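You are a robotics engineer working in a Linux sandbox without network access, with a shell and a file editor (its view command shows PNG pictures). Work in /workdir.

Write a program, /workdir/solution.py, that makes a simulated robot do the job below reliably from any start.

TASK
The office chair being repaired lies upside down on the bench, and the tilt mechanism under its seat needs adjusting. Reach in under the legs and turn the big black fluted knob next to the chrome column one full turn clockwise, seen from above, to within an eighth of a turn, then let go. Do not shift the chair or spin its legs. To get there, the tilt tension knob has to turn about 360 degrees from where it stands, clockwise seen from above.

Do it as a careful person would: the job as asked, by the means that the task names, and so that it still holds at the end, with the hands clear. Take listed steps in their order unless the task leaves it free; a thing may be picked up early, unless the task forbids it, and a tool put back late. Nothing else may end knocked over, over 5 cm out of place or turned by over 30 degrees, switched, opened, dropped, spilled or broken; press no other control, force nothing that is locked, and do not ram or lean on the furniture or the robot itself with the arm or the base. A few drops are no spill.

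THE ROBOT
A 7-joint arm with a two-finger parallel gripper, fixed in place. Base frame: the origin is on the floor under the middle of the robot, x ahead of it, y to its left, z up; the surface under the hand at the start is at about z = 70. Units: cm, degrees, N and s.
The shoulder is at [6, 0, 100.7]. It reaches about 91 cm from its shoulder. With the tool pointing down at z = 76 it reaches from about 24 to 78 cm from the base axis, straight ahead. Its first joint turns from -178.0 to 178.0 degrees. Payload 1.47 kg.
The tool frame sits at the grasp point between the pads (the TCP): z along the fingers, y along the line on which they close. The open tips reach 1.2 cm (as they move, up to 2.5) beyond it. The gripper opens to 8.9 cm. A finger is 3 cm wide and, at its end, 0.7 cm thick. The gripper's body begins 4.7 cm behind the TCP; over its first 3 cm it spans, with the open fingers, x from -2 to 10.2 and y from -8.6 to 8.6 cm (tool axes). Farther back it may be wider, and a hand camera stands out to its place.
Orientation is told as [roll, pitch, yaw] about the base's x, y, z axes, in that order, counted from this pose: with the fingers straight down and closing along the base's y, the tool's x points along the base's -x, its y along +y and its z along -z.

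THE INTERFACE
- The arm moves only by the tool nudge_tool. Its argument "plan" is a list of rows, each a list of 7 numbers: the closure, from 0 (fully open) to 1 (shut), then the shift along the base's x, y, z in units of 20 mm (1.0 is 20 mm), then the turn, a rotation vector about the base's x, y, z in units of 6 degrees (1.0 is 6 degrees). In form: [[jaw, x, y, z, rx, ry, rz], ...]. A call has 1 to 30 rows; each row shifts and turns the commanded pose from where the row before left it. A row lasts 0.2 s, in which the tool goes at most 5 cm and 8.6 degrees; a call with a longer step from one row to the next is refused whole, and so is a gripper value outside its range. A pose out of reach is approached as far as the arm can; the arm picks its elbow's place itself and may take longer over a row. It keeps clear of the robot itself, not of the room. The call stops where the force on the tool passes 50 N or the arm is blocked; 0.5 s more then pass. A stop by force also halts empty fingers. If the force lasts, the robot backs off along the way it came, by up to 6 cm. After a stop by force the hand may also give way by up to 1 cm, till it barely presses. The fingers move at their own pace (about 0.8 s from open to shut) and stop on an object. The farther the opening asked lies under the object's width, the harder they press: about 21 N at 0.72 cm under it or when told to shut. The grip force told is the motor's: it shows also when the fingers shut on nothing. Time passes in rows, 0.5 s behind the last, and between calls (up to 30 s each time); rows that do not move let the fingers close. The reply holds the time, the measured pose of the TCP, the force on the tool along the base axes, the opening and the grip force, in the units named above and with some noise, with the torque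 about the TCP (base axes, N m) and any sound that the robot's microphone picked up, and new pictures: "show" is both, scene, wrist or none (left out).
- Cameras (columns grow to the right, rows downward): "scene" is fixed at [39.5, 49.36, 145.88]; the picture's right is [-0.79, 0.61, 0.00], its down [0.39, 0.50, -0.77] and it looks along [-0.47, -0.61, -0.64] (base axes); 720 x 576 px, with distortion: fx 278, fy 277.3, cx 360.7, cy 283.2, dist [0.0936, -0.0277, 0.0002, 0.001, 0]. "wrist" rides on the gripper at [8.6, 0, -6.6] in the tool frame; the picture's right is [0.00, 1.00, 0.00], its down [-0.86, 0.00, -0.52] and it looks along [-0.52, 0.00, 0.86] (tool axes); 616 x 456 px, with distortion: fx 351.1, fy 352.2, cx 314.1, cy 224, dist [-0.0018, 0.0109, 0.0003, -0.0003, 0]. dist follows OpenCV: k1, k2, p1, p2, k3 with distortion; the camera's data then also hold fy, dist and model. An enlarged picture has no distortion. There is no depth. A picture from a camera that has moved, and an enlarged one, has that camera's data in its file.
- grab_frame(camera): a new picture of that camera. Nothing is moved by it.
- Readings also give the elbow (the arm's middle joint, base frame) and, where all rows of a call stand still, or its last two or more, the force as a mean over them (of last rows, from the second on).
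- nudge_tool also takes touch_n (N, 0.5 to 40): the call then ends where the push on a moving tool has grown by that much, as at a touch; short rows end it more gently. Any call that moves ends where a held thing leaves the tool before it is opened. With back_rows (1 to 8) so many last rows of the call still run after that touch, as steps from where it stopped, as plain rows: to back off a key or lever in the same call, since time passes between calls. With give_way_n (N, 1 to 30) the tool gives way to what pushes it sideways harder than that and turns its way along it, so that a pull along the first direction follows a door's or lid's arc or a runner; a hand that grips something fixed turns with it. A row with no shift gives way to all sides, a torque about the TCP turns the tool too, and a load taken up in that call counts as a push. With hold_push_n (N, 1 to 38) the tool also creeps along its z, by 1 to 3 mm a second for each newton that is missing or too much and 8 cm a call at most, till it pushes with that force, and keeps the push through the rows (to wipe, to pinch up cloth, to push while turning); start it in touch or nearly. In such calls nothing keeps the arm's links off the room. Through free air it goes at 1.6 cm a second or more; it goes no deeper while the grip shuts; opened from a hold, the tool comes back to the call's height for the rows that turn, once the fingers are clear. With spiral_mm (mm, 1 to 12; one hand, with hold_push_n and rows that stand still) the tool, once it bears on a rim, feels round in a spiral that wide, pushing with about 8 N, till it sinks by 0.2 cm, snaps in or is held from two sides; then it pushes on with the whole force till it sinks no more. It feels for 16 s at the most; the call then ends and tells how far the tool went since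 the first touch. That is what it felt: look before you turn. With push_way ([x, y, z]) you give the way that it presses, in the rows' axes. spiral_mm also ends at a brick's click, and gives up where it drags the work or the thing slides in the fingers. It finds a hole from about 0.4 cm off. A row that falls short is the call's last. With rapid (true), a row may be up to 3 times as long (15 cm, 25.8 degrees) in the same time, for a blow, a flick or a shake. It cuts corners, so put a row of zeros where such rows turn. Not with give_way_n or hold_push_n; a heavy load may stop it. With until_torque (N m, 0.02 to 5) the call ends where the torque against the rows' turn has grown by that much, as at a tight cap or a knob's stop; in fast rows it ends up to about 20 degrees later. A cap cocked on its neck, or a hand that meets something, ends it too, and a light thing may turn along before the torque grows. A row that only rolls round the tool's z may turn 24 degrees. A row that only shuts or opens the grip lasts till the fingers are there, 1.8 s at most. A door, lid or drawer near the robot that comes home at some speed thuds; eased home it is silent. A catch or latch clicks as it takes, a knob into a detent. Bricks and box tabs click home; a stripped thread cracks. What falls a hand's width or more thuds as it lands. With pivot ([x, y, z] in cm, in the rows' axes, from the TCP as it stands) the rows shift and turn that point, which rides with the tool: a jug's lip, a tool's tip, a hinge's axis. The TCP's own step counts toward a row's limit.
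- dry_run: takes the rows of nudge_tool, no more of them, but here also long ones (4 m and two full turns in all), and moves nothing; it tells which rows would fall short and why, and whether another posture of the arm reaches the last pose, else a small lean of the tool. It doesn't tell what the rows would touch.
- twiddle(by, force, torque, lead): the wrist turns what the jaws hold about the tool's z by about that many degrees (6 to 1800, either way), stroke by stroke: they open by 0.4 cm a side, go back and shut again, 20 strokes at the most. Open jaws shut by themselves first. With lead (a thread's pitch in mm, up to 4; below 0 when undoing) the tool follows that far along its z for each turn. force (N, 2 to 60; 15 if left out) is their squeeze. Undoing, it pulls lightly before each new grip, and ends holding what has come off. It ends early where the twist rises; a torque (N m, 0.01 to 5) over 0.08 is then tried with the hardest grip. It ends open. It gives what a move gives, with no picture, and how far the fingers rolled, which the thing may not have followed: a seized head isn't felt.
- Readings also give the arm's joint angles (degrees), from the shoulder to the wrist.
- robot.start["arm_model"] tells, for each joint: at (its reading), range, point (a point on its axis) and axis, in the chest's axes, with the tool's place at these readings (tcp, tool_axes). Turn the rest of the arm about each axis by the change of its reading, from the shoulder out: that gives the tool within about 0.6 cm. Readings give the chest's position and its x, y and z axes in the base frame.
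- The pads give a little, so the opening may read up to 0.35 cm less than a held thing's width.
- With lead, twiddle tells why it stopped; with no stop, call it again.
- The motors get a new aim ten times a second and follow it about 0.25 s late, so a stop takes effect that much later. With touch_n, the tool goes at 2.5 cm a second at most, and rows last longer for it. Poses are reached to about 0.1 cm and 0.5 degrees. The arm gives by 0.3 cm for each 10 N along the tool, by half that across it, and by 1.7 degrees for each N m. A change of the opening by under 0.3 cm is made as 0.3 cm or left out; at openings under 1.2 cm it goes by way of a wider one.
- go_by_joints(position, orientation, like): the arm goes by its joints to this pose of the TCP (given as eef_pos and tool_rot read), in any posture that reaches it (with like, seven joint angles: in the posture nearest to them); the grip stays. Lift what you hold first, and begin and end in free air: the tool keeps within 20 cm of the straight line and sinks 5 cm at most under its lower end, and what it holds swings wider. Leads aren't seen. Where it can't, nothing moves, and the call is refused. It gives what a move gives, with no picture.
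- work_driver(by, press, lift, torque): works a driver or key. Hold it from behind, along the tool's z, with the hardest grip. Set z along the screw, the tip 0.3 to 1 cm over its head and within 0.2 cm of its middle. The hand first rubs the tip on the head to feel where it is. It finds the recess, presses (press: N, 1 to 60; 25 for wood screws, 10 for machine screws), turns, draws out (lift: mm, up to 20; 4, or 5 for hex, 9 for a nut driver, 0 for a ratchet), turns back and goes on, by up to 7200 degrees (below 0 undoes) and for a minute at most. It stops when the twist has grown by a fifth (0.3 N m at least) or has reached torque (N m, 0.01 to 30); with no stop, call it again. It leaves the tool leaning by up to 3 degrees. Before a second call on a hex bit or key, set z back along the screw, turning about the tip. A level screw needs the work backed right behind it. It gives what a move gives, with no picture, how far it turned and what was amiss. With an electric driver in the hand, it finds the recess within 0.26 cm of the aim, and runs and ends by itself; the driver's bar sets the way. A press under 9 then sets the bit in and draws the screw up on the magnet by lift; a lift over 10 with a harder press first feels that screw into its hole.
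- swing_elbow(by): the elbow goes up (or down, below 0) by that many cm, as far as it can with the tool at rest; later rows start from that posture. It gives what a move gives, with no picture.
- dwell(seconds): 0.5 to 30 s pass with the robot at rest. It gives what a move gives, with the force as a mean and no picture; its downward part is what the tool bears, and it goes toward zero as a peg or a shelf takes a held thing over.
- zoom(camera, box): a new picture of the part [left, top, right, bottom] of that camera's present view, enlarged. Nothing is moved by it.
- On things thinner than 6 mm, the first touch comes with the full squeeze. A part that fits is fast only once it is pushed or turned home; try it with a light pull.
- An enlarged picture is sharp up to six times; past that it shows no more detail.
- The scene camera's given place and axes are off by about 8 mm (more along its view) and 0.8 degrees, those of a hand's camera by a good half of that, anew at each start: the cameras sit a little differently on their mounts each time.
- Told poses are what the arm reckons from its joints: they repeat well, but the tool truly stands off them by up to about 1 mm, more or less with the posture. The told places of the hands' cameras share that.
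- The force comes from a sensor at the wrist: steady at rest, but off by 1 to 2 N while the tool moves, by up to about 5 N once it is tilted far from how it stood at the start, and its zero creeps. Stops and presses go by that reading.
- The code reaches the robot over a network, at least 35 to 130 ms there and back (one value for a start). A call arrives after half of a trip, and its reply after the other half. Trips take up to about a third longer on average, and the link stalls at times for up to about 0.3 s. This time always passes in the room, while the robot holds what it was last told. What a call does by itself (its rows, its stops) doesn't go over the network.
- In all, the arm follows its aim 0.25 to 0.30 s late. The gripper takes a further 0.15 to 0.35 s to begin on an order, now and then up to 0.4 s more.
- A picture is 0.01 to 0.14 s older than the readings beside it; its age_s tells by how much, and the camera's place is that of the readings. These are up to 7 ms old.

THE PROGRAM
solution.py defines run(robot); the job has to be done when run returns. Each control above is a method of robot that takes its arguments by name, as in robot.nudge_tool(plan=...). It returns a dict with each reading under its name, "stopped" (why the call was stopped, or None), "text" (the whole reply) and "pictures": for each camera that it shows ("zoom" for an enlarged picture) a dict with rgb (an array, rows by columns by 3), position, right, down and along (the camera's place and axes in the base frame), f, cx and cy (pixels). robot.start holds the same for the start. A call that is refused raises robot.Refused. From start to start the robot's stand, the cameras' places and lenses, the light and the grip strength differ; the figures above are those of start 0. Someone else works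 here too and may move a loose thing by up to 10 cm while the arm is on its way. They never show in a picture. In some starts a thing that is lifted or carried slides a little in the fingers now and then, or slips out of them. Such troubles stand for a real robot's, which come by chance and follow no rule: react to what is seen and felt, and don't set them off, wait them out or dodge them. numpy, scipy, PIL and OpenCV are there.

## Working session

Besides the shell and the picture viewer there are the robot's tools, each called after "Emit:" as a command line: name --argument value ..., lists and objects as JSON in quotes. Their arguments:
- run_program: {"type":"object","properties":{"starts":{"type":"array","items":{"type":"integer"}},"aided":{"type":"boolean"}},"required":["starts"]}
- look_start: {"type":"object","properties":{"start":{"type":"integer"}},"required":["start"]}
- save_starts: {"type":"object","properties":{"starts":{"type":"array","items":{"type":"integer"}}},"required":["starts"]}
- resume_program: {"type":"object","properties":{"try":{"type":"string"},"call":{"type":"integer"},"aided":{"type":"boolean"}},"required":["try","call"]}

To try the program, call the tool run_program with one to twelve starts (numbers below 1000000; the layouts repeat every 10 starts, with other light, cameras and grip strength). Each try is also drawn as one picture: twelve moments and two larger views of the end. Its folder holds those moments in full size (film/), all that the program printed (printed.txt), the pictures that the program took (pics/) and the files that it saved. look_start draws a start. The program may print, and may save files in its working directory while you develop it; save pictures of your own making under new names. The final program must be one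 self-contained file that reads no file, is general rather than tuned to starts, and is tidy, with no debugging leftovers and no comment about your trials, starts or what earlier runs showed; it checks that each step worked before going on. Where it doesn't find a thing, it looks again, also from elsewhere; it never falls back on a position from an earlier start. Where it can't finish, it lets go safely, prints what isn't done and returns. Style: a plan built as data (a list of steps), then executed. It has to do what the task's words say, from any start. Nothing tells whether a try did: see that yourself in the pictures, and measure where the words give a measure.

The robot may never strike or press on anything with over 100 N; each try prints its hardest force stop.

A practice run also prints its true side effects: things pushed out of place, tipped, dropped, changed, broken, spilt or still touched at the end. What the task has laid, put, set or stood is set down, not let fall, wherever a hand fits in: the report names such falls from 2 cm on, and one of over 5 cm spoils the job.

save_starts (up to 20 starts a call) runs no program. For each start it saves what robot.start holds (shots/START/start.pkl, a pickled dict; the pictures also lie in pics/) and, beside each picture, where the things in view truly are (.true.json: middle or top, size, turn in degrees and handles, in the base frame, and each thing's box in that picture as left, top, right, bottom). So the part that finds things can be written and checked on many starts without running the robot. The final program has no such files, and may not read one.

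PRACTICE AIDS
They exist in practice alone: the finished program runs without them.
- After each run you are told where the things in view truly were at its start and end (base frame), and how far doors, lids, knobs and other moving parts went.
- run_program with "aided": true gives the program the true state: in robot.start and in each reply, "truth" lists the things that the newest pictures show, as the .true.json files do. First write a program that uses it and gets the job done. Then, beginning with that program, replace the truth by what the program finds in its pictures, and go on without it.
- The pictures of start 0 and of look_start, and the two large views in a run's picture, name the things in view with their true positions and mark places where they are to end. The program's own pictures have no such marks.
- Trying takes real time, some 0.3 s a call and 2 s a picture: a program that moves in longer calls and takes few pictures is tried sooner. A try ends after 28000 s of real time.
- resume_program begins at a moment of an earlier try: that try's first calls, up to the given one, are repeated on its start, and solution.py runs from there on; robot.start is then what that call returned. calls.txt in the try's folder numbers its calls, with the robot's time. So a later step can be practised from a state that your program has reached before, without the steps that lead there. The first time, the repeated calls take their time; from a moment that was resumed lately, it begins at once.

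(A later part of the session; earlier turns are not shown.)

Emit:
run_program --starts '[100,101,102,103,104,105,106,107,108,109,110,111]'

```text
start 100: the program ran to its end; ended at 153 s after 85 calls; force stops 0; side effects: none; picture: runs/010_start100/film.png
truly, at the start (base frame, cm): tilt tension knob middle [58.9, -66.3, 86.4], turned to 720.0 degrees (shut 0.0, open 2160.0); third castor wheel middle [41.0, -49.9, 124.5], turned to -0.0 degrees (shut 0.0, open 360.0); castor middle [41.2, -49.6, 122.9], turned -135.0 degrees; worn castor middle [26.0, -78.8, 122.9], turned -135.0 degrees; worn castor wheel middle [25.8, -79.1, 124.5], turned to -0.0 degrees (shut 0.0, open 360.0)
truly, at the end (base frame, cm): tilt tension knob middle [58.9, -66.3, 86.4], turned to 1077.0 degrees (shut 0.0, open 2160.0); castor middle [41.2, -49.6, 122.9], turned -135.0 degrees; third castor wheel middle [41.0, -49.9, 124.5], turned to 0.0 degrees (shut 0.0, open 360.0); near left plate screw middle [53.2, -60.9, 76.7], turned -119.0 degrees
truly, parts that move: tilt tension knob turns from 0 (shut) to 2160 (open) degrees: 720 at the start, 719.7 to 1077 on the way, 1077 at the end; third castor wheel turns from 0 (shut) to 360 (open) degrees: -0 at the start, -0 to -0 on the way, 0 at the end; worn castor wheel turns from 0 (shut) to 360 (open) degrees: -0 at the start, -0 to -0 on the way, -0 at the end; tool drawer slides from 0 (shut) to 330 (open) mm: 0 at the start, 0 to 0 on the way, 0 at the end; gas lift socket turns from 0 (shut) to 12 (open) degrees: -0 at the start, -0 to -0 on the way, -0 at the end; lever keeper screw turns from 0 (shut) to 1080 (open) degrees: 0 at the start, 0 to 0 on the way, 0 at the end; keeper tab washer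 turns from 0 (shut) to 180 (open) degrees: -0 at the start, -0 to -0 on the way, -0 at the end; gas lift column slides from 0 (shut) to 100 (open) mm: 69.2 at the start, 69.2 to 69.4 on the way, 69.4 at the end
Done: the knob has turned 356 of 360 degrees clockwise.

start 101: the program ran to its end; ended at 145 s after 82 calls; force stops 0; side effects: none; picture: runs/010_start101/film.png
truly, at the start (base frame, cm): tilt tension knob middle [83.5, 4.7, 86.4], turned to 720.0 degrees (shut 0.0, open 2160.0); job card middle [62.0, 60.0, 93.0], turned -85.0 degrees
truly, at the end (base frame, cm): tilt tension knob middle [83.5, 4.7, 86.4], turned to 1076.1 degrees (shut 0.0, open 2160.0); castor middle [59.2, 4.0, 122.9], turned -90.0 degrees; third castor wheel middle [59.2, 3.7, 124.5], turned to -0.0 degrees (shut 0.0, open 360.0); near left plate screw middle [75.7, 4.6, 76.7], turned -74.0 degrees; gas lift column middle [85.8, -3.5, 109.0], slid to 6.94 (shut 0.0, open 10.0); gas lift socket middle [85.0, -0.7, 84.9], turned to -0.0 degrees (shut 0.0, open 12.0); lever keeper screw middle [81.6, -6.4, 79.2], turned to 0.0 degrees (shut 0.0, open 1080.0); keeper tab washer middle [81.9, -6.1, 78.9], turned to -0.0 degrees (shut 0.0, open 180.0); five-star base middle [85.8, -3.5, 116.8], turned to -0.0 degrees (shut 0.0, open 360.0); upturned chair seat middle [82.1, -2.1, 73.5], turned -75.0 degrees; tilt mechanism middle [85.7, -3.0, 79.3], turned -75.0 degrees; near right plate screw middle [81.0, -14.7, 76.7], turned -75.0 degrees; tool drawer middle [36.7, -8.6, 59.1], slid to 0.0 (shut 0.0, open 33.0)
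truly, parts that move: tilt tension knob turns from 0 (shut) to 2160 (open) degrees: 720 at the start, 719.7 to 1076.1 on the way, 1076.1 at the end; tool drawer slides from 0 (shut) to 330 (open) mm: 0 at the start, 0 to 0 on the way, 0 at the end; gas lift socket turns from 0 (shut) to 12 (open) degrees: -0 at the start, -0 to -0 on the way, -0 at the end; five-star base turns from 0 (shut) to 360 (open) degrees: -0 at the start, -0 to -0 on the way, -0 at the end; gas lift column slides from 0 (shut) to 100 (open) mm: 69.2 at the start, 69.2 to 69.4 on the way, 69.4 at the end; lever keeper screw turns from 0 (shut) to 1080 (open) degrees: 0 at the start, 0 to 0 on the way, 0 at the end; keeper tab washer turns from 0 (shut) to 180 (open) degrees: -0 at the start, -0 to -0 on the way, -0 at the end; raised staple slides from 0 (shut) to 4 (open) mm: 0 at the start, 0 to 0 on the way, 0 at the end
Done: the knob has turned 356 of 360 degrees clockwise.

start 102: the program ran to its end; ended at 153 s after 87 calls; force stops 0; side effects: none; picture: runs/010_start102/film.png
truly, at the start (base frame, cm): tilt tension knob middle [83.5, -0.3, 86.4], turned to 720.0 degrees (shut 0.0, open 2160.0); third castor wheel middle [59.2, -1.3, 124.5], turned to -0.0 degrees (shut 0.0, open 360.0); castor middle [59.2, -1.0, 122.9], turned -90.0 degrees; worn castor middle [69.1, -32.4, 122.9], turned -90.0 degrees; worn castor wheel middle [69.1, -32.7, 124.5], turned to -0.0 degrees (shut 0.0, open 360.0)
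truly, at the end (base frame, cm): tilt tension knob middle [83.5, -0.3, 86.4], turned to 1075.4 degrees (shut 0.0, open 2160.0); castor middle [59.2, -1.0, 122.9], turned -90.0 degrees; third castor wheel middle [59.2, -1.3, 124.5], turned to 0.0 degrees (shut 0.0, open 360.0); near left plate screw middle [75.7, -0.4, 76.7], turned -75.0 degrees; gas lift column middle [85.8, -8.5, 109.0], slid to 6.94 (shut 0.0, open 10.0); gas lift socket middle [85.0, -5.7, 84.9], turned to -0.0 degrees (shut 0.0, open 12.0); lever keeper screw middle [81.6, -11.4, 79.2], turned to 0.0 degrees (shut 0.0, open 1080.0); keeper tab washer middle [81.9, -11.1, 78.9], turned to -0.0 degrees (shut 0.0, open 180.0); five-star base middle [85.8, -8.5, 116.8], turned to -0.0 degrees (shut 0.0, open 360.0); upturned chair seat middle [82.1, -7.1, 73.5], turned -75.0 degrees; tilt mechanism middle [85.7, -8.0, 79.3], turned -75.0 degrees; near right plate screw middle [81.0, -19.7, 76.7], turned -75.0 degrees; tool drawer middle [36.7, -13.6, 59.1], slid to 0.0 (shut 0.0, open 33.0); worn castor middle [69.1, -32.4, 122.9], turned -90.0 degrees
truly, parts that move: tilt tension knob turns from 0 (shut) to 2160 (open) degrees: 720 at the start, 719.6 to 1075.4 on the way, 1075.4 at the end; third castor wheel turns from 0 (shut) to 360 (open) degrees: -0 at the start, -0 to -0 on the way, 0 at the end; worn castor wheel turns from 0 (shut) to 360 (open) degrees: -0 at the start, -0 to -0 on the way, -0 at the end; tool drawer slides from 0 (shut) to 330 (open) mm: 0 at the start, 0 to 0 on the way, 0 at the end; gas lift socket turns from 0 (shut) to 12 (open) degrees: -0 at the start, -0 to -0 on the way, -0 at the end; gas lift column slides from 0 (shut) to 100 (open) mm: 69.2 at the start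, 69.2 to 69.4 on the way, 69.4 at the end; lever keeper screw turns from 0 (shut) to 1080 (open) degrees: 0 at the start, 0 to 0 on the way, 0 at the end; keeper tab washer turns from 0 (shut) to 180 (open) degrees: -0 at the start, -0 to -0 on the way, -0 at the end
Done: the knob has turned 355 of 360 degrees clockwise.

start 103: the program ran to its end; ended at 154 s after 88 calls; force stops 0; side effects: none; picture: runs/010_start103/film.png
truly, at the start (base frame, cm): tilt tension knob middle [58.9, -66.3, 86.4], turned to 720.0 degrees (shut 0.0, open 2160.0); third castor wheel middle [41.0, -49.9, 124.5], turned to -0.0 degrees (shut 0.0, open 360.0); castor middle [41.2, -49.6, 122.9], turned -135.0 degrees; worn castor middle [26.0, -78.8, 122.9], turned -135.0 degrees; worn castor wheel middle [25.8, -79.1, 124.5], turned to -0.0 degrees (shut 0.0, open 360.0)
truly, at the end (base frame, cm): tilt tension knob middle [58.9, -66.3, 86.4], turned to 1079.9 degrees (shut 0.0, open 2160.0); castor middle [41.2, -49.6, 122.9], turned -135.0 degrees; third castor wheel middle [41.0, -49.9, 124.5], turned to -0.0 degrees (shut 0.0, open 360.0); near left plate screw middle [53.2, -60.9, 76.7], turned -119.0 degrees; tool drawer middle [16.3, -42.6, 59.1], slid to 0.0 (shut 0.0, open 33.0)
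truly, parts that move: tilt tension knob turns from 0 (shut) to 2160 (open) degrees: 720 at the start, 720 to 1079.9 on the way, 1079.9 at the end; third castor wheel turns from 0 (shut) to 360 (open) degrees: -0 at the start, -0 to -0 on the way, -0 at the end; worn castor wheel turns from 0 (shut) to 360 (open) degrees: -0 at the start, -0 to -0 on the way, -0 at the end; tool drawer slides from 0 (shut) to 330 (open) mm: 0 at the start, 0 to 0 on the way, 0 at the end; lever keeper screw turns from 0 (shut) to 1080 (open) degrees: 0 at the start, 0 to 0 on the way, 0 at the end; keeper tab washer turns from 0 (shut) to 180 (open) degrees: -0 at the start, -0 to -0 on the way, -0 at the end; gas lift socket turns from 0 (shut) to 12 (open) degrees: -0 at the start, -0 to -0 on the way, -0 at the end; gas lift column slides from 0 (shut) to 100 (open) mm: 69.2 at the start, 69.2 to 69.4 on the way, 69.4 at the end
Done: the knob has turned 360 of 360 degrees clockwise.

start 104: the program ran to its end; ended at 141 s after 82 calls; force stops 0; side effects: none; picture: runs/010_start104/film.png
truly, at the start (base frame, cm): tilt tension knob middle [83.5, 4.7, 86.4], turned to 720.0 degrees (shut 0.0, open 2160.0); castor middle [59.2, 4.0, 122.9], turned -90.0 degrees; third castor wheel middle [59.2, 3.7, 124.5], turned to -0.0 degrees (shut 0.0, open 360.0); worn castor middle [69.1, -27.4, 122.9], turned -90.0 degrees; worn castor wheel middle [69.1, -27.7, 124.5], turned to -0.0 degrees (shut 0.0, open 360.0)
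truly, at the end (base frame, cm): tilt tension knob middle [83.5, 4.7, 86.4], turned to 1074.9 degrees (shut 0.0, open 2160.0); castor middle [59.2, 4.0, 122.9], turned -90.0 degrees; third castor wheel middle [59.2, 3.7, 124.5], turned to -0.0 degrees (shut 0.0, open 360.0); near left plate screw middle [75.7, 4.6, 76.7], turned -75.0 degrees; gas lift column middle [85.8, -3.5, 109.0], slid to 6.94 (shut 0.0, open 10.0); gas lift socket middle [85.0, -0.7, 84.9], turned to -0.0 degrees (shut 0.0, open 12.0); lever keeper screw middle [81.6, -6.4, 79.2], turned to 0.0 degrees (shut 0.0, open 1080.0); keeper tab washer middle [81.9, -6.1, 78.9], turned to -0.0 degrees (shut 0.0, open 180.0); five-star base middle [85.8, -3.5, 116.8], turned to -0.0 degrees (shut 0.0, open 360.0); upturned chair seat middle [82.1, -2.1, 73.5], turned -75.0 degrees; tilt mechanism middle [85.7, -3.0, 79.3], turned -75.0 degrees; near right plate screw middle [81.0, -14.7, 76.7], turned -75.0 degrees; worn castor middle [69.1, -27.4, 122.9], turned -90.0 degrees; tool drawer middle [36.7, -8.6, 59.1], slid to 0.0 (shut 0.0, open 33.0); worn castor wheel middle [69.1, -27.7, 124.5], turned to -0.0 degrees (shut 0.0, open 360.0)
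truly, parts that move: tilt tension knob turns from 0 (shut) to 2160 (open) degrees: 720 at the start, 719.8 to 1074.9 on the way, 1074.9 at the end; third castor wheel turns from 0 (shut) to 360 (open) degrees: -0 at the start, -0 to -0 on the way, -0 at the end; worn castor wheel turns from 0 (shut) to 360 (open) degrees: -0 at the start, -0 to -0 on the way, -0 at the end; tool drawer slides from 0 (shut) to 330 (open) mm: 0 at the start, 0 to 0 on the way, 0 at the end; lever keeper screw turns from 0 (shut) to 1080 (open) degrees: 0 at the start, 0 to 0 on the way, 0 at the end; keeper tab washer turns from 0 (shut) to 180 (open) degrees: -0 at the start, -0 to -0 on the way, -0 at the end; gas lift column slides from 0 (shut) to 100 (open) mm: 69.2 at the start, 69.2 to 69.4 on the way, 69.4 at the end; gas lift socket turns from 0 (shut) to 12 (open) degrees: -0 at the start, -0 to -0 on the way, -0 at the end
Done: the knob has turned 355 of 360 degrees clockwise.

start 105: the program ran to its end; ended at 157 s after 90 calls; force stops 0; side effects: none; picture: runs/010_start105/film.png
truly, at the start (base frame, cm): tilt tension knob middle [83.5, -0.3, 86.4], turned to 720.0 degrees (shut 0.0, open 2160.0); worn castor middle [69.1, -32.4, 122.9], turned -90.0 degrees; worn castor wheel middle [69.1, -32.7, 124.5], turned to -0.0 degrees (shut 0.0, open 360.0)
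truly, at the end (base frame, cm): tilt tension knob middle [83.5, -0.3, 86.4], turned to 1080.6 degrees (shut 0.0, open 2160.0); castor middle [59.2, -1.0, 122.9], turned -90.0 degrees; third castor wheel middle [59.2, -1.3, 124.5], turned to -0.0 degrees (shut 0.0, open 360.0); near left plate screw middle [75.7, -0.4, 76.7], turned -75.0 degrees; gas lift column middle [85.8, -8.5, 109.0], slid to 6.94 (shut 0.0, open 10.0); gas lift socket middle [85.0, -5.7, 84.9], turned to -0.0 degrees (shut 0.0, open 12.0); lever keeper screw middle [81.6, -11.4, 79.2], turned to 0.0 degrees (shut 0.0, open 1080.0); keeper tab washer middle [81.9, -11.1, 78.9], turned to -0.0 degrees (shut 0.0, open 180.0); five-star base middle [85.8, -8.5, 116.8], turned to -0.0 degrees (shut 0.0, open 360.0); upturned chair seat middle [82.1, -7.1, 73.5], turned -75.0 degrees; tilt mechanism middle [85.7, -8.0, 79.3], turned -75.0 degrees; near right plate screw middle [81.0, -19.7, 76.7], turned -75.0 degrees; tool drawer middle [36.7, -13.6, 59.1], slid to 0.0 (shut 0.0, open 33.0); worn castor middle [69.1, -32.4, 122.9], turned -90.0 degrees
truly, parts that move: tilt tension knob turns from 0 (shut) to 2160 (open) degrees: 720 at the start, 719.7 to 1080.6 on the way, 1080.6 at the end; worn castor wheel turns from 0 (shut) to 360 (open) degrees: -0 at the start, -0 to -0 on the way, -0 at the end; tool drawer slides from 0 (shut) to 330 (open) mm: 0 at the start, 0 to 0 on the way, 0 at the end; gas lift column slides from 0 (shut) to 100 (open) mm: 69.2 at the start, 69.2 to 69.4 on the way, 69.4 at the end; gas lift socket turns from 0 (shut) to 12 (open) degrees: -0 at the start, -0 to -0 on the way, -0 at the end; five-star base turns from 0 (shut) to 360 (open) degrees: -0 at the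 start, -0 to -0 on the way, -0 at the end; lever keeper screw turns from 0 (shut) to 1080 (open) degrees: 0 at the start, 0 to 0 on the way, 0 at the end; keeper tab washer turns from 0 (shut) to 180 (open) degrees: -0 at the start, -0 to -0 on the way, -0 at the end
Done: the knob has turned 360 of 360 degrees clockwise.

start 106: the program ran to its end; ended at 150 s after 82 calls; force stops 0; side effects: none; picture: runs/010_start106/film.png
truly, at the start (base frame, cm): tilt tension knob middle [58.9, -66.3, 86.4], turned to 720.0 degrees (shut 0.0, open 2160.0); castor middle [41.2, -49.6, 122.9], turned -135.0 degrees; third castor wheel middle [41.0, -49.9, 124.5], turned to -0.0 degrees (shut 0.0, open 360.0); castor middle [73.7, -55.1, 122.9], turned -135.0 degrees
truly, at the end (base frame, cm): tilt tension knob middle [58.9, -66.3, 86.4], turned to 1079.0 degrees (shut 0.0, open 2160.0); castor middle [41.2, -49.6, 122.9], turned -135.0 degrees; third castor wheel middle [41.0, -49.9, 124.5], turned to 0.0 degrees (shut 0.0, open 360.0); near left plate screw middle [53.2, -60.9, 76.7], turned -119.0 degrees
truly, parts that move: tilt tension knob turns from 0 (shut) to 2160 (open) degrees: 720 at the start, 720 to 1079 on the way, 1079 at the end; third castor wheel turns from 0 (shut) to 360 (open) degrees: -0 at the start, -0 to -0 on the way, 0 at the end; gas lift socket turns from 0 (shut) to 12 (open) degrees: -0 at the start, -0 to -0 on the way, -0 at the end; lever keeper screw turns from 0 (shut) to 1080 (open) degrees: 0 at the start, 0 to 0 on the way, 0 at the end; keeper tab washer turns from 0 (shut) to 180 (open) degrees: -0 at the start, -0 to -0 on the way, -0 at the end; gas lift column slides from 0 (shut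) to 100 (open) mm: 69.2 at the start, 69.2 to 69.4 on the way, 69.4 at the end; five-star base turns from 0 (shut) to 360 (open) degrees: -0 at the start, -0 to -0 on the way, -0 at the end; fourth castor wheel turns from 0 (shut) to 360 (open) degrees: -0 at the start, -0 to -0 on the way, 0 at the end
Done: the knob has turned 359 of 360 degrees clockwise.

start 107: the program ran to its end; ended at 146 s after 82 calls; force stops 0; side effects: none; picture: runs/010_start107/film.png
truly, at the start (base frame, cm): tilt tension knob middle [83.5, 4.7, 86.4], turned to 720.0 degrees (shut 0.0, open 2160.0); castor middle [59.2, 4.0, 122.9], turned -90.0 degrees; third castor wheel middle [59.2, 3.7, 124.5], turned to -0.0 degrees (shut 0.0, open 360.0)
truly, at the end (base frame, cm): tilt tension knob middle [83.5, 4.7, 86.4], turned to 1078.2 degrees (shut 0.0, open 2160.0); castor middle [59.2, 4.0, 122.9], turned -90.0 degrees; third castor wheel middle [59.2, 3.7, 124.5], turned to 0.0 degrees (shut 0.0, open 360.0); near left plate screw middle [75.7, 4.6, 76.7], turned -75.0 degrees; gas lift column middle [85.8, -3.5, 109.0], slid to 6.94 (shut 0.0, open 10.0); gas lift socket middle [85.0, -0.7, 84.9], turned to -0.0 degrees (shut 0.0, open 12.0); lever keeper screw middle [81.6, -6.4, 79.2], turned to 0.0 degrees (shut 0.0, open 1080.0); keeper tab washer middle [81.9, -6.1, 78.9], turned to -0.0 degrees (shut 0.0, open 180.0); five-star base middle [85.8, -3.5, 116.8], turned to -0.0 degrees (shut 0.0, open 360.0); upturned chair seat middle [82.1, -2.1, 73.5], turned -75.0 degrees; tilt mechanism middle [85.7, -3.0, 79.3], turned -75.0 degrees; near right plate screw middle [81.0, -14.7, 76.7], turned -75.0 degrees; worn castor middle [69.1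, -27.4, 122.9], turned -90.0 degrees; worn castor wheel middle [69.1, -27.7, 124.5], turned to 0.0 degrees (shut 0.0, open 360.0)
truly, parts that move: tilt tension knob turns from 0 (shut) to 2160 (open) degrees: 720 at the start, 719.7 to 1078.2 on the way, 1078.2 at the end; third castor wheel turns from 0 (shut) to 360 (open) degrees: -0 at the start, -0 to -0 on the way, 0 at the end; gas lift column slides from 0 (shut) to 100 (open) mm: 69.2 at the start, 69.2 to 69.4 on the way, 69.4 at the end; gas lift socket turns from 0 (shut) to 12 (open) degrees: -0 at the start, -0 to -0 on the way, -0 at the end; five-star base turns from 0 (shut) to 360 (open) degrees: -0 at the start, -0 to -0 on the way, -0 at the end; worn castor wheel turns from 0 (shut) to 360 (open) degrees: -0 at the start, -0 to -0 on the way, 0 at the end; lever keeper screw turns from 0 (shut) to 1080 (open) degrees: 0 at the start, 0 to 0 on the way, 0 at the end; keeper tab washer turns from 0 (shut) to 180 (open) degrees: -0 at the start, -0 to -0 on the way, -0 at the end
Done: the knob has turned 358 of 360 degrees clockwise.

start 108: the program ran to its end; ended at 147 s after 84 calls; force stops 0; side effects: none; picture: runs/010_start108/film.png
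truly, at the start (base frame, cm): tilt tension knob middle [83.5, -0.3, 86.4], turned to 720.0 degrees (shut 0.0, open 2160.0); third castor wheel middle [59.2, -1.3, 124.5], turned to -0.0 degrees (shut 0.0, open 360.0); castor middle [59.2, -1.0, 122.9], turned -90.0 degrees; worn castor middle [69.1, -32.4, 122.9], turned -90.0 degrees; worn castor wheel middle [69.1, -32.7, 124.5], turned to -0.0 degrees (shut 0.0, open 360.0)
truly, at the end (base frame, cm): tilt tension knob middle [83.5, -0.3, 86.4], turned to 1074.3 degrees (shut 0.0, open 2160.0); castor middle [59.2, -1.0, 122.9], turned -90.0 degrees; third castor wheel middle [59.2, -1.3, 124.5], turned to 0.0 degrees (shut 0.0, open 360.0); near left plate screw middle [75.7, -0.4, 76.7], turned -75.0 degrees; gas lift socket middle [85.0, -5.7, 84.9], turned to -0.0 degrees (shut 0.0, open 12.0); gas lift column middle [85.8, -8.5, 109.0], slid to 6.94 (shut 0.0, open 10.0); lever keeper screw middle [81.6, -11.4, 79.2], turned to 0.0 degrees (shut 0.0, open 1080.0); keeper tab washer middle [81.9, -11.1, 78.9], turned to -0.0 degrees (shut 0.0, open 180.0); five-star base middle [85.8, -8.5, 116.8], turned to -0.0 degrees (shut 0.0, open 360.0); upturned chair seat middle [82.0, -7.1, 73.5], turned -75.0 degrees; tilt mechanism middle [85.7, -8.0, 79.3], turned -75.0 degrees; near right plate screw middle [81.0, -19.7, 76.7], turned -75.0 degrees; tool drawer middle [36.7, -13.6, 59.1], slid to 0.0 (shut 0.0, open 33.0); worn castor middle [69.1, -32.4, 122.9], turned -90.0 degrees
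truly, parts that move: tilt tension knob turns from 0 (shut) to 2160 (open) degrees: 720 at the start, 719.8 to 1074.3 on the way, 1074.3 at the end; third castor wheel turns from 0 (shut) to 360 (open) degrees: -0 at the start, -0 to -0 on the way, 0 at the end; worn castor wheel turns from 0 (shut) to 360 (open) degrees: -0 at the start, -0 to -0 on the way, -0 at the end; tool drawer slides from 0 (shut) to 330 (open) mm: 0 at the start, 0 to 0 on the way, 0 at the end; lever keeper screw turns from 0 (shut) to 1080 (open) degrees: 0 at the start, 0 to 0 on the way, 0 at the end; gas lift column slides from 0 (shut) to 100 (open) mm: 69.2 at the start, 69.2 to 69.4 on the way, 69.4 at the end; gas lift socket turns from 0 (shut) to 12 (open) degrees: -0 at the start, -0 to -0 on the way, -0 at the end; keeper tab washer turns from 0 (shut) to 180 (open) degrees: -0 at the start, -0 to -0 on the way, -0 at the end
Done: the knob has turned 354 of 360 degrees clockwise.

start 109: the program ran to its end; ended at 149 s after 83 calls; force stops 0; side effects: none; picture: runs/010_start109/film.png
truly, at the start (base frame, cm): tilt tension knob middle [83.5, 4.7, 86.4], turned to 720.0 degrees (shut 0.0, open 2160.0); castor middle [59.2, 4.0, 122.9], turned -90.0 degrees; third castor wheel middle [59.2, 3.7, 124.5], turned to -0.0 degrees (shut 0.0, open 360.0)
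truly, at the end (base frame, cm): tilt tension knob middle [83.5, 4.7, 86.4], turned to 1076.5 degrees (shut 0.0, open 2160.0); castor middle [59.2, 4.0, 122.9], turned -90.0 degrees; third castor wheel middle [59.2, 3.7, 124.5], turned to 0.0 degrees (shut 0.0, open 360.0); near left plate screw middle [75.7, 4.6, 76.7], turned -75.0 degrees; gas lift column middle [85.8, -3.5, 109.0], slid to 6.94 (shut 0.0, open 10.0); gas lift socket middle [85.0, -0.7, 84.9], turned to -0.0 degrees (shut 0.0, open 12.0); lever keeper screw middle [81.6, -6.4, 79.2], turned to 0.0 degrees (shut 0.0, open 1080.0); keeper tab washer middle [81.9, -6.1, 78.9], turned to -0.0 degrees (shut 0.0, open 180.0); five-star base middle [85.8, -3.5, 116.8], turned to -0.0 degrees (shut 0.0, open 360.0); upturned chair seat middle [82.1, -2.1, 73.5], turned -75.0 degrees; tilt mechanism middle [85.7, -3.0, 79.3], turned -75.0 degrees; near right plate screw middle [81.0, -14.7, 76.7], turned -75.0 degrees; worn castor middle [69.1, -27.4, 122.9], turned -90.0 degrees; worn castor wheel middle [69.1, -27.7, 124.5], turned to 0.0 degrees (shut 0.0, open 360.0)
truly, parts that move: tilt tension knob turns from 0 (shut) to 2160 (open) degrees: 720 at the start, 720 to 1076.5 on the way, 1076.5 at the end; third castor wheel turns from 0 (shut) to 360 (open) degrees: -0 at the start, -0 to -0 on the way, 0 at the end; gas lift column slides from 0 (shut) to 100 (open) mm: 69.2 at the start, 69.2 to 69.4 on the way, 69.4 at the end; gas lift socket turns from 0 (shut) to 12 (open) degrees: -0 at the start, -0 to -0 on the way, -0 at the end; five-star base turns from 0 (shut) to 360 (open) degrees: -0 at the start, -0 to -0 on the way, -0 at the end; worn castor wheel turns from 0 (shut) to 360 (open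) degrees: -0 at the start, -0 to -0 on the way, 0 at the end; lever keeper screw turns from 0 (shut) to 1080 (open) degrees: 0 at the start, 0 to 0 on the way, 0 at the end; keeper tab washer turns from 0 (shut) to 180 (open) degrees: -0 at the start, -0 to -0 on the way, -0 at the end
Done: the knob has turned 357 of 360 degrees clockwise.

start 110: the program ran to its end; ended at 161 s after 86 calls; force stops 0; side effects: none; picture: runs/010_start110/film.png
truly, at the start (base frame, cm): tilt tension knob middle [58.9, -66.3, 86.4], turned to 720.0 degrees (shut 0.0, open 2160.0); third castor wheel middle [41.0, -49.9, 124.5], turned to -0.0 degrees (shut 0.0, open 360.0); castor middle [41.2, -49.6, 122.9], turned -135.0 degrees
truly, at the end (base frame, cm): tilt tension knob middle [58.9, -66.3, 86.4], turned to 1079.0 degrees (shut 0.0, open 2160.0); castor middle [41.2, -49.6, 122.9], turned -135.0 degrees; third castor wheel middle [41.0, -49.9, 124.5], turned to -0.0 degrees (shut 0.0, open 360.0); near left plate screw middle [53.2, -60.9, 76.7], turned -119.0 degrees; tool drawer middle [16.3, -42.6, 59.1], slid to 0.0 (shut 0.0, open 33.0)
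truly, parts that move: tilt tension knob turns from 0 (shut) to 2160 (open) degrees: 720 at the start, 719.8 to 1079 on the way, 1079 at the end; third castor wheel turns from 0 (shut) to 360 (open) degrees: -0 at the start, -0 to -0 on the way, -0 at the end; tool drawer slides from 0 (shut) to 330 (open) mm: 0 at the start, 0 to 0 on the way, 0 at the end; gas lift socket turns from 0 (shut) to 12 (open) degrees: -0 at the start, -0 to -0 on the way, -0 at the end; lever keeper screw turns from 0 (shut) to 1080 (open) degrees: 0 at the start, 0 to 0 on the way, 0 at the end; keeper tab washer turns from 0 (shut) to 180 (open) degrees: -0 at the start, -0 to -0 on the way, -0 at the end; gas lift column slides from 0 (shut) to 100 (open) mm: 69.2 at the start, 69.2 to 69.4 on the way, 69.4 at the end; five-star base turns from 0 (shut) to 360 (open) degrees: -0 at the start, -0 to -0 on the way, -0 at the end
Done: the knob has turned 359 of 360 degrees clockwise.

start 111: the program ran to its end; ended at 158 s after 87 calls; force stops 0; side effects: none; picture: runs/010_start111/film.png
truly, at the start (base frame, cm): tilt tension knob middle [83.5, 4.7, 86.4], turned to 720.0 degrees (shut 0.0, open 2160.0)
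truly, at the end (base frame, cm): tilt tension knob middle [83.5, 4.7, 86.4], turned to 1080.5 degrees (shut 0.0, open 2160.0); castor middle [59.2, 4.0, 122.9], turned -90.0 degrees; third castor wheel middle [59.2, 3.7, 124.5], turned to 0.0 degrees (shut 0.0, open 360.0); near left plate screw middle [75.7, 4.6, 76.7], turned -74.0 degrees; gas lift column middle [85.8, -3.5, 109.0], slid to 6.94 (shut 0.0, open 10.0); gas lift socket middle [85.0, -0.7, 84.9], turned to -0.0 degrees (shut 0.0, open 12.0); lever keeper screw middle [81.6, -6.4, 79.2], turned to 0.0 degrees (shut 0.0, open 1080.0); keeper tab washer middle [81.9, -6.1, 78.9], turned to -0.0 degrees (shut 0.0, open 180.0); five-star base middle [85.8, -3.5, 116.8], turned to -0.0 degrees (shut 0.0, open 360.0); upturned chair seat middle [82.1, -2.1, 73.5], turned -75.0 degrees; tilt mechanism middle [85.7, -3.0, 79.3], turned -75.0 degrees; near right plate screw middle [81.0, -14.7, 76.7], turned -75.0 degrees; worn castor middle [69.1, -27.4, 122.9], turned -90.0 degrees; worn castor wheel middle [69.1, -27.7, 124.5], turned to 0.0 degrees (shut 0.0, open 360.0)
truly, parts that move: tilt tension knob turns from 0 (shut) to 2160 (open) degrees: 720 at the start, 720 to 1080.5 on the way, 1080.5 at the end; gas lift column slides from 0 (shut) to 100 (open) mm: 69.2 at the start, 69.2 to 69.4 on the way, 69.4 at the end; gas lift socket turns from 0 (shut) to 12 (open) degrees: -0 at the start, -0 to -0 on the way, -0 at the end; five-star base turns from 0 (shut) to 360 (open) degrees: -0 at the start, -0 to -0 on the way, -0 at the end; worn castor wheel turns from 0 (shut) to 360 (open) degrees: -0 at the start, -0 to -0 on the way, 0 at the end; lever keeper screw turns from 0 (shut) to 1080 (open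) degrees: 0 at the start, 0 to 0 on the way, 0 at the end; keeper tab washer turns from 0 (shut) to 180 (open) degrees: -0 at the start, -0 to -0 on the way, -0 at the end; raised staple slides from 0 (shut) to 4 (open) mm: 0 at the start, 0 to 0 on the way, 0 at the end
Done: the knob has turned 361 of 360 degrees clockwise.
```

View /workdir/runs/010_start110/film.png

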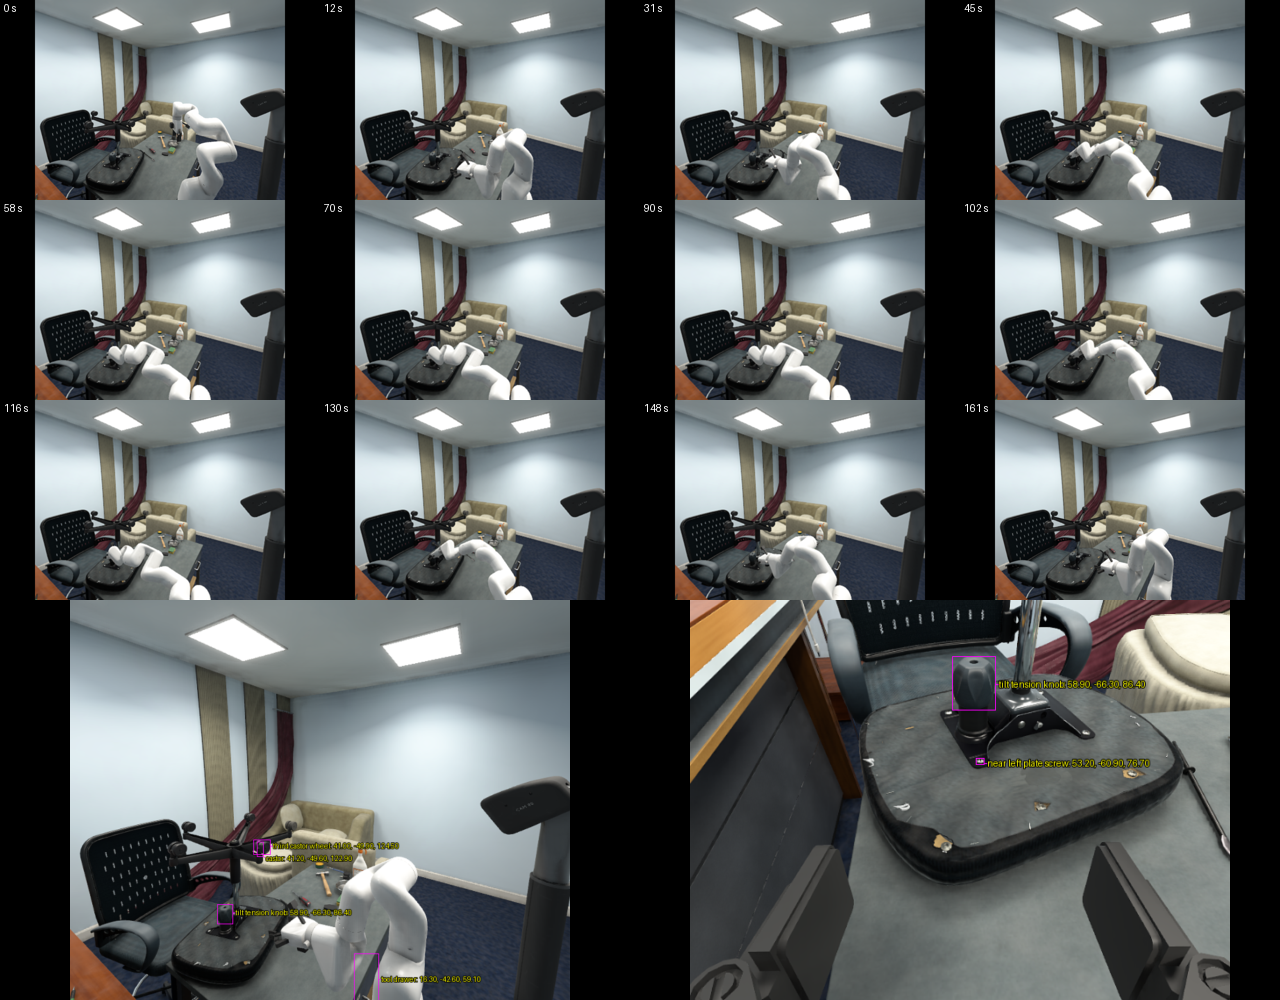

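```bash
cd /workdir; python3 - <<'E'
import pickle
for d in ['007_start2','007_start7','009_start19','008_start11']:
    L=pickle.load(open(f'runs/{d}/log.pkl','rb'));last=None;t=0;o=[]
    for n,r in L:
        t=r.get('time',t)
        c=[x.get('now') for x in r.get('truth',[]) if 'lift column' in x['name']]
        if c: o.append((t,c[0]))
    ch=[(a,b) for a,b in zip(o,o[1:]) if a[1]!=b[1]]
    grip=[r['time'] for n,r in L if r.get('opening',9)<7]
    print(d,'first grip',grip[:1],'end',t,ch,o[-1])
E
cat runs/010_start*/printed.txt | sort | uniq -c
```

```text
007_start2 first grip [44.8] end 140.7 [((42.8, 6.92), (44.8, 6.94))] (140.7, 6.94)
007_start7 first grip [52.7] end 165.7 [((50.5, 6.92), (52.7, 6.94))] (165.7, 6.94)
009_start19 first grip [81.3] end 214.6 [((79.2, 6.92), (81.3, 6.94))] (214.6, 6.94)
008_start11 first grip [] end 86.8 [] (76.2, 6.92)
      1 Done: the knob has turned 354 of 360 degrees clockwise.
      2 Done: the knob has turned 355 of 360 degrees clockwise.
      2 Done: the knob has turned 356 of 360 degrees clockwise.
      1 Done: the knob has turned 357 of 360 degrees clockwise.
      1 Done: the knob has turned 358 of 360 degrees clockwise.
      2 Done: the knob has turned 359 of 360 degrees clockwise.
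      2 Done: the knob has turned 360 of 360 degrees clockwise.
      1 Done: the knob has turned 361 of 360 degrees clockwise.
```

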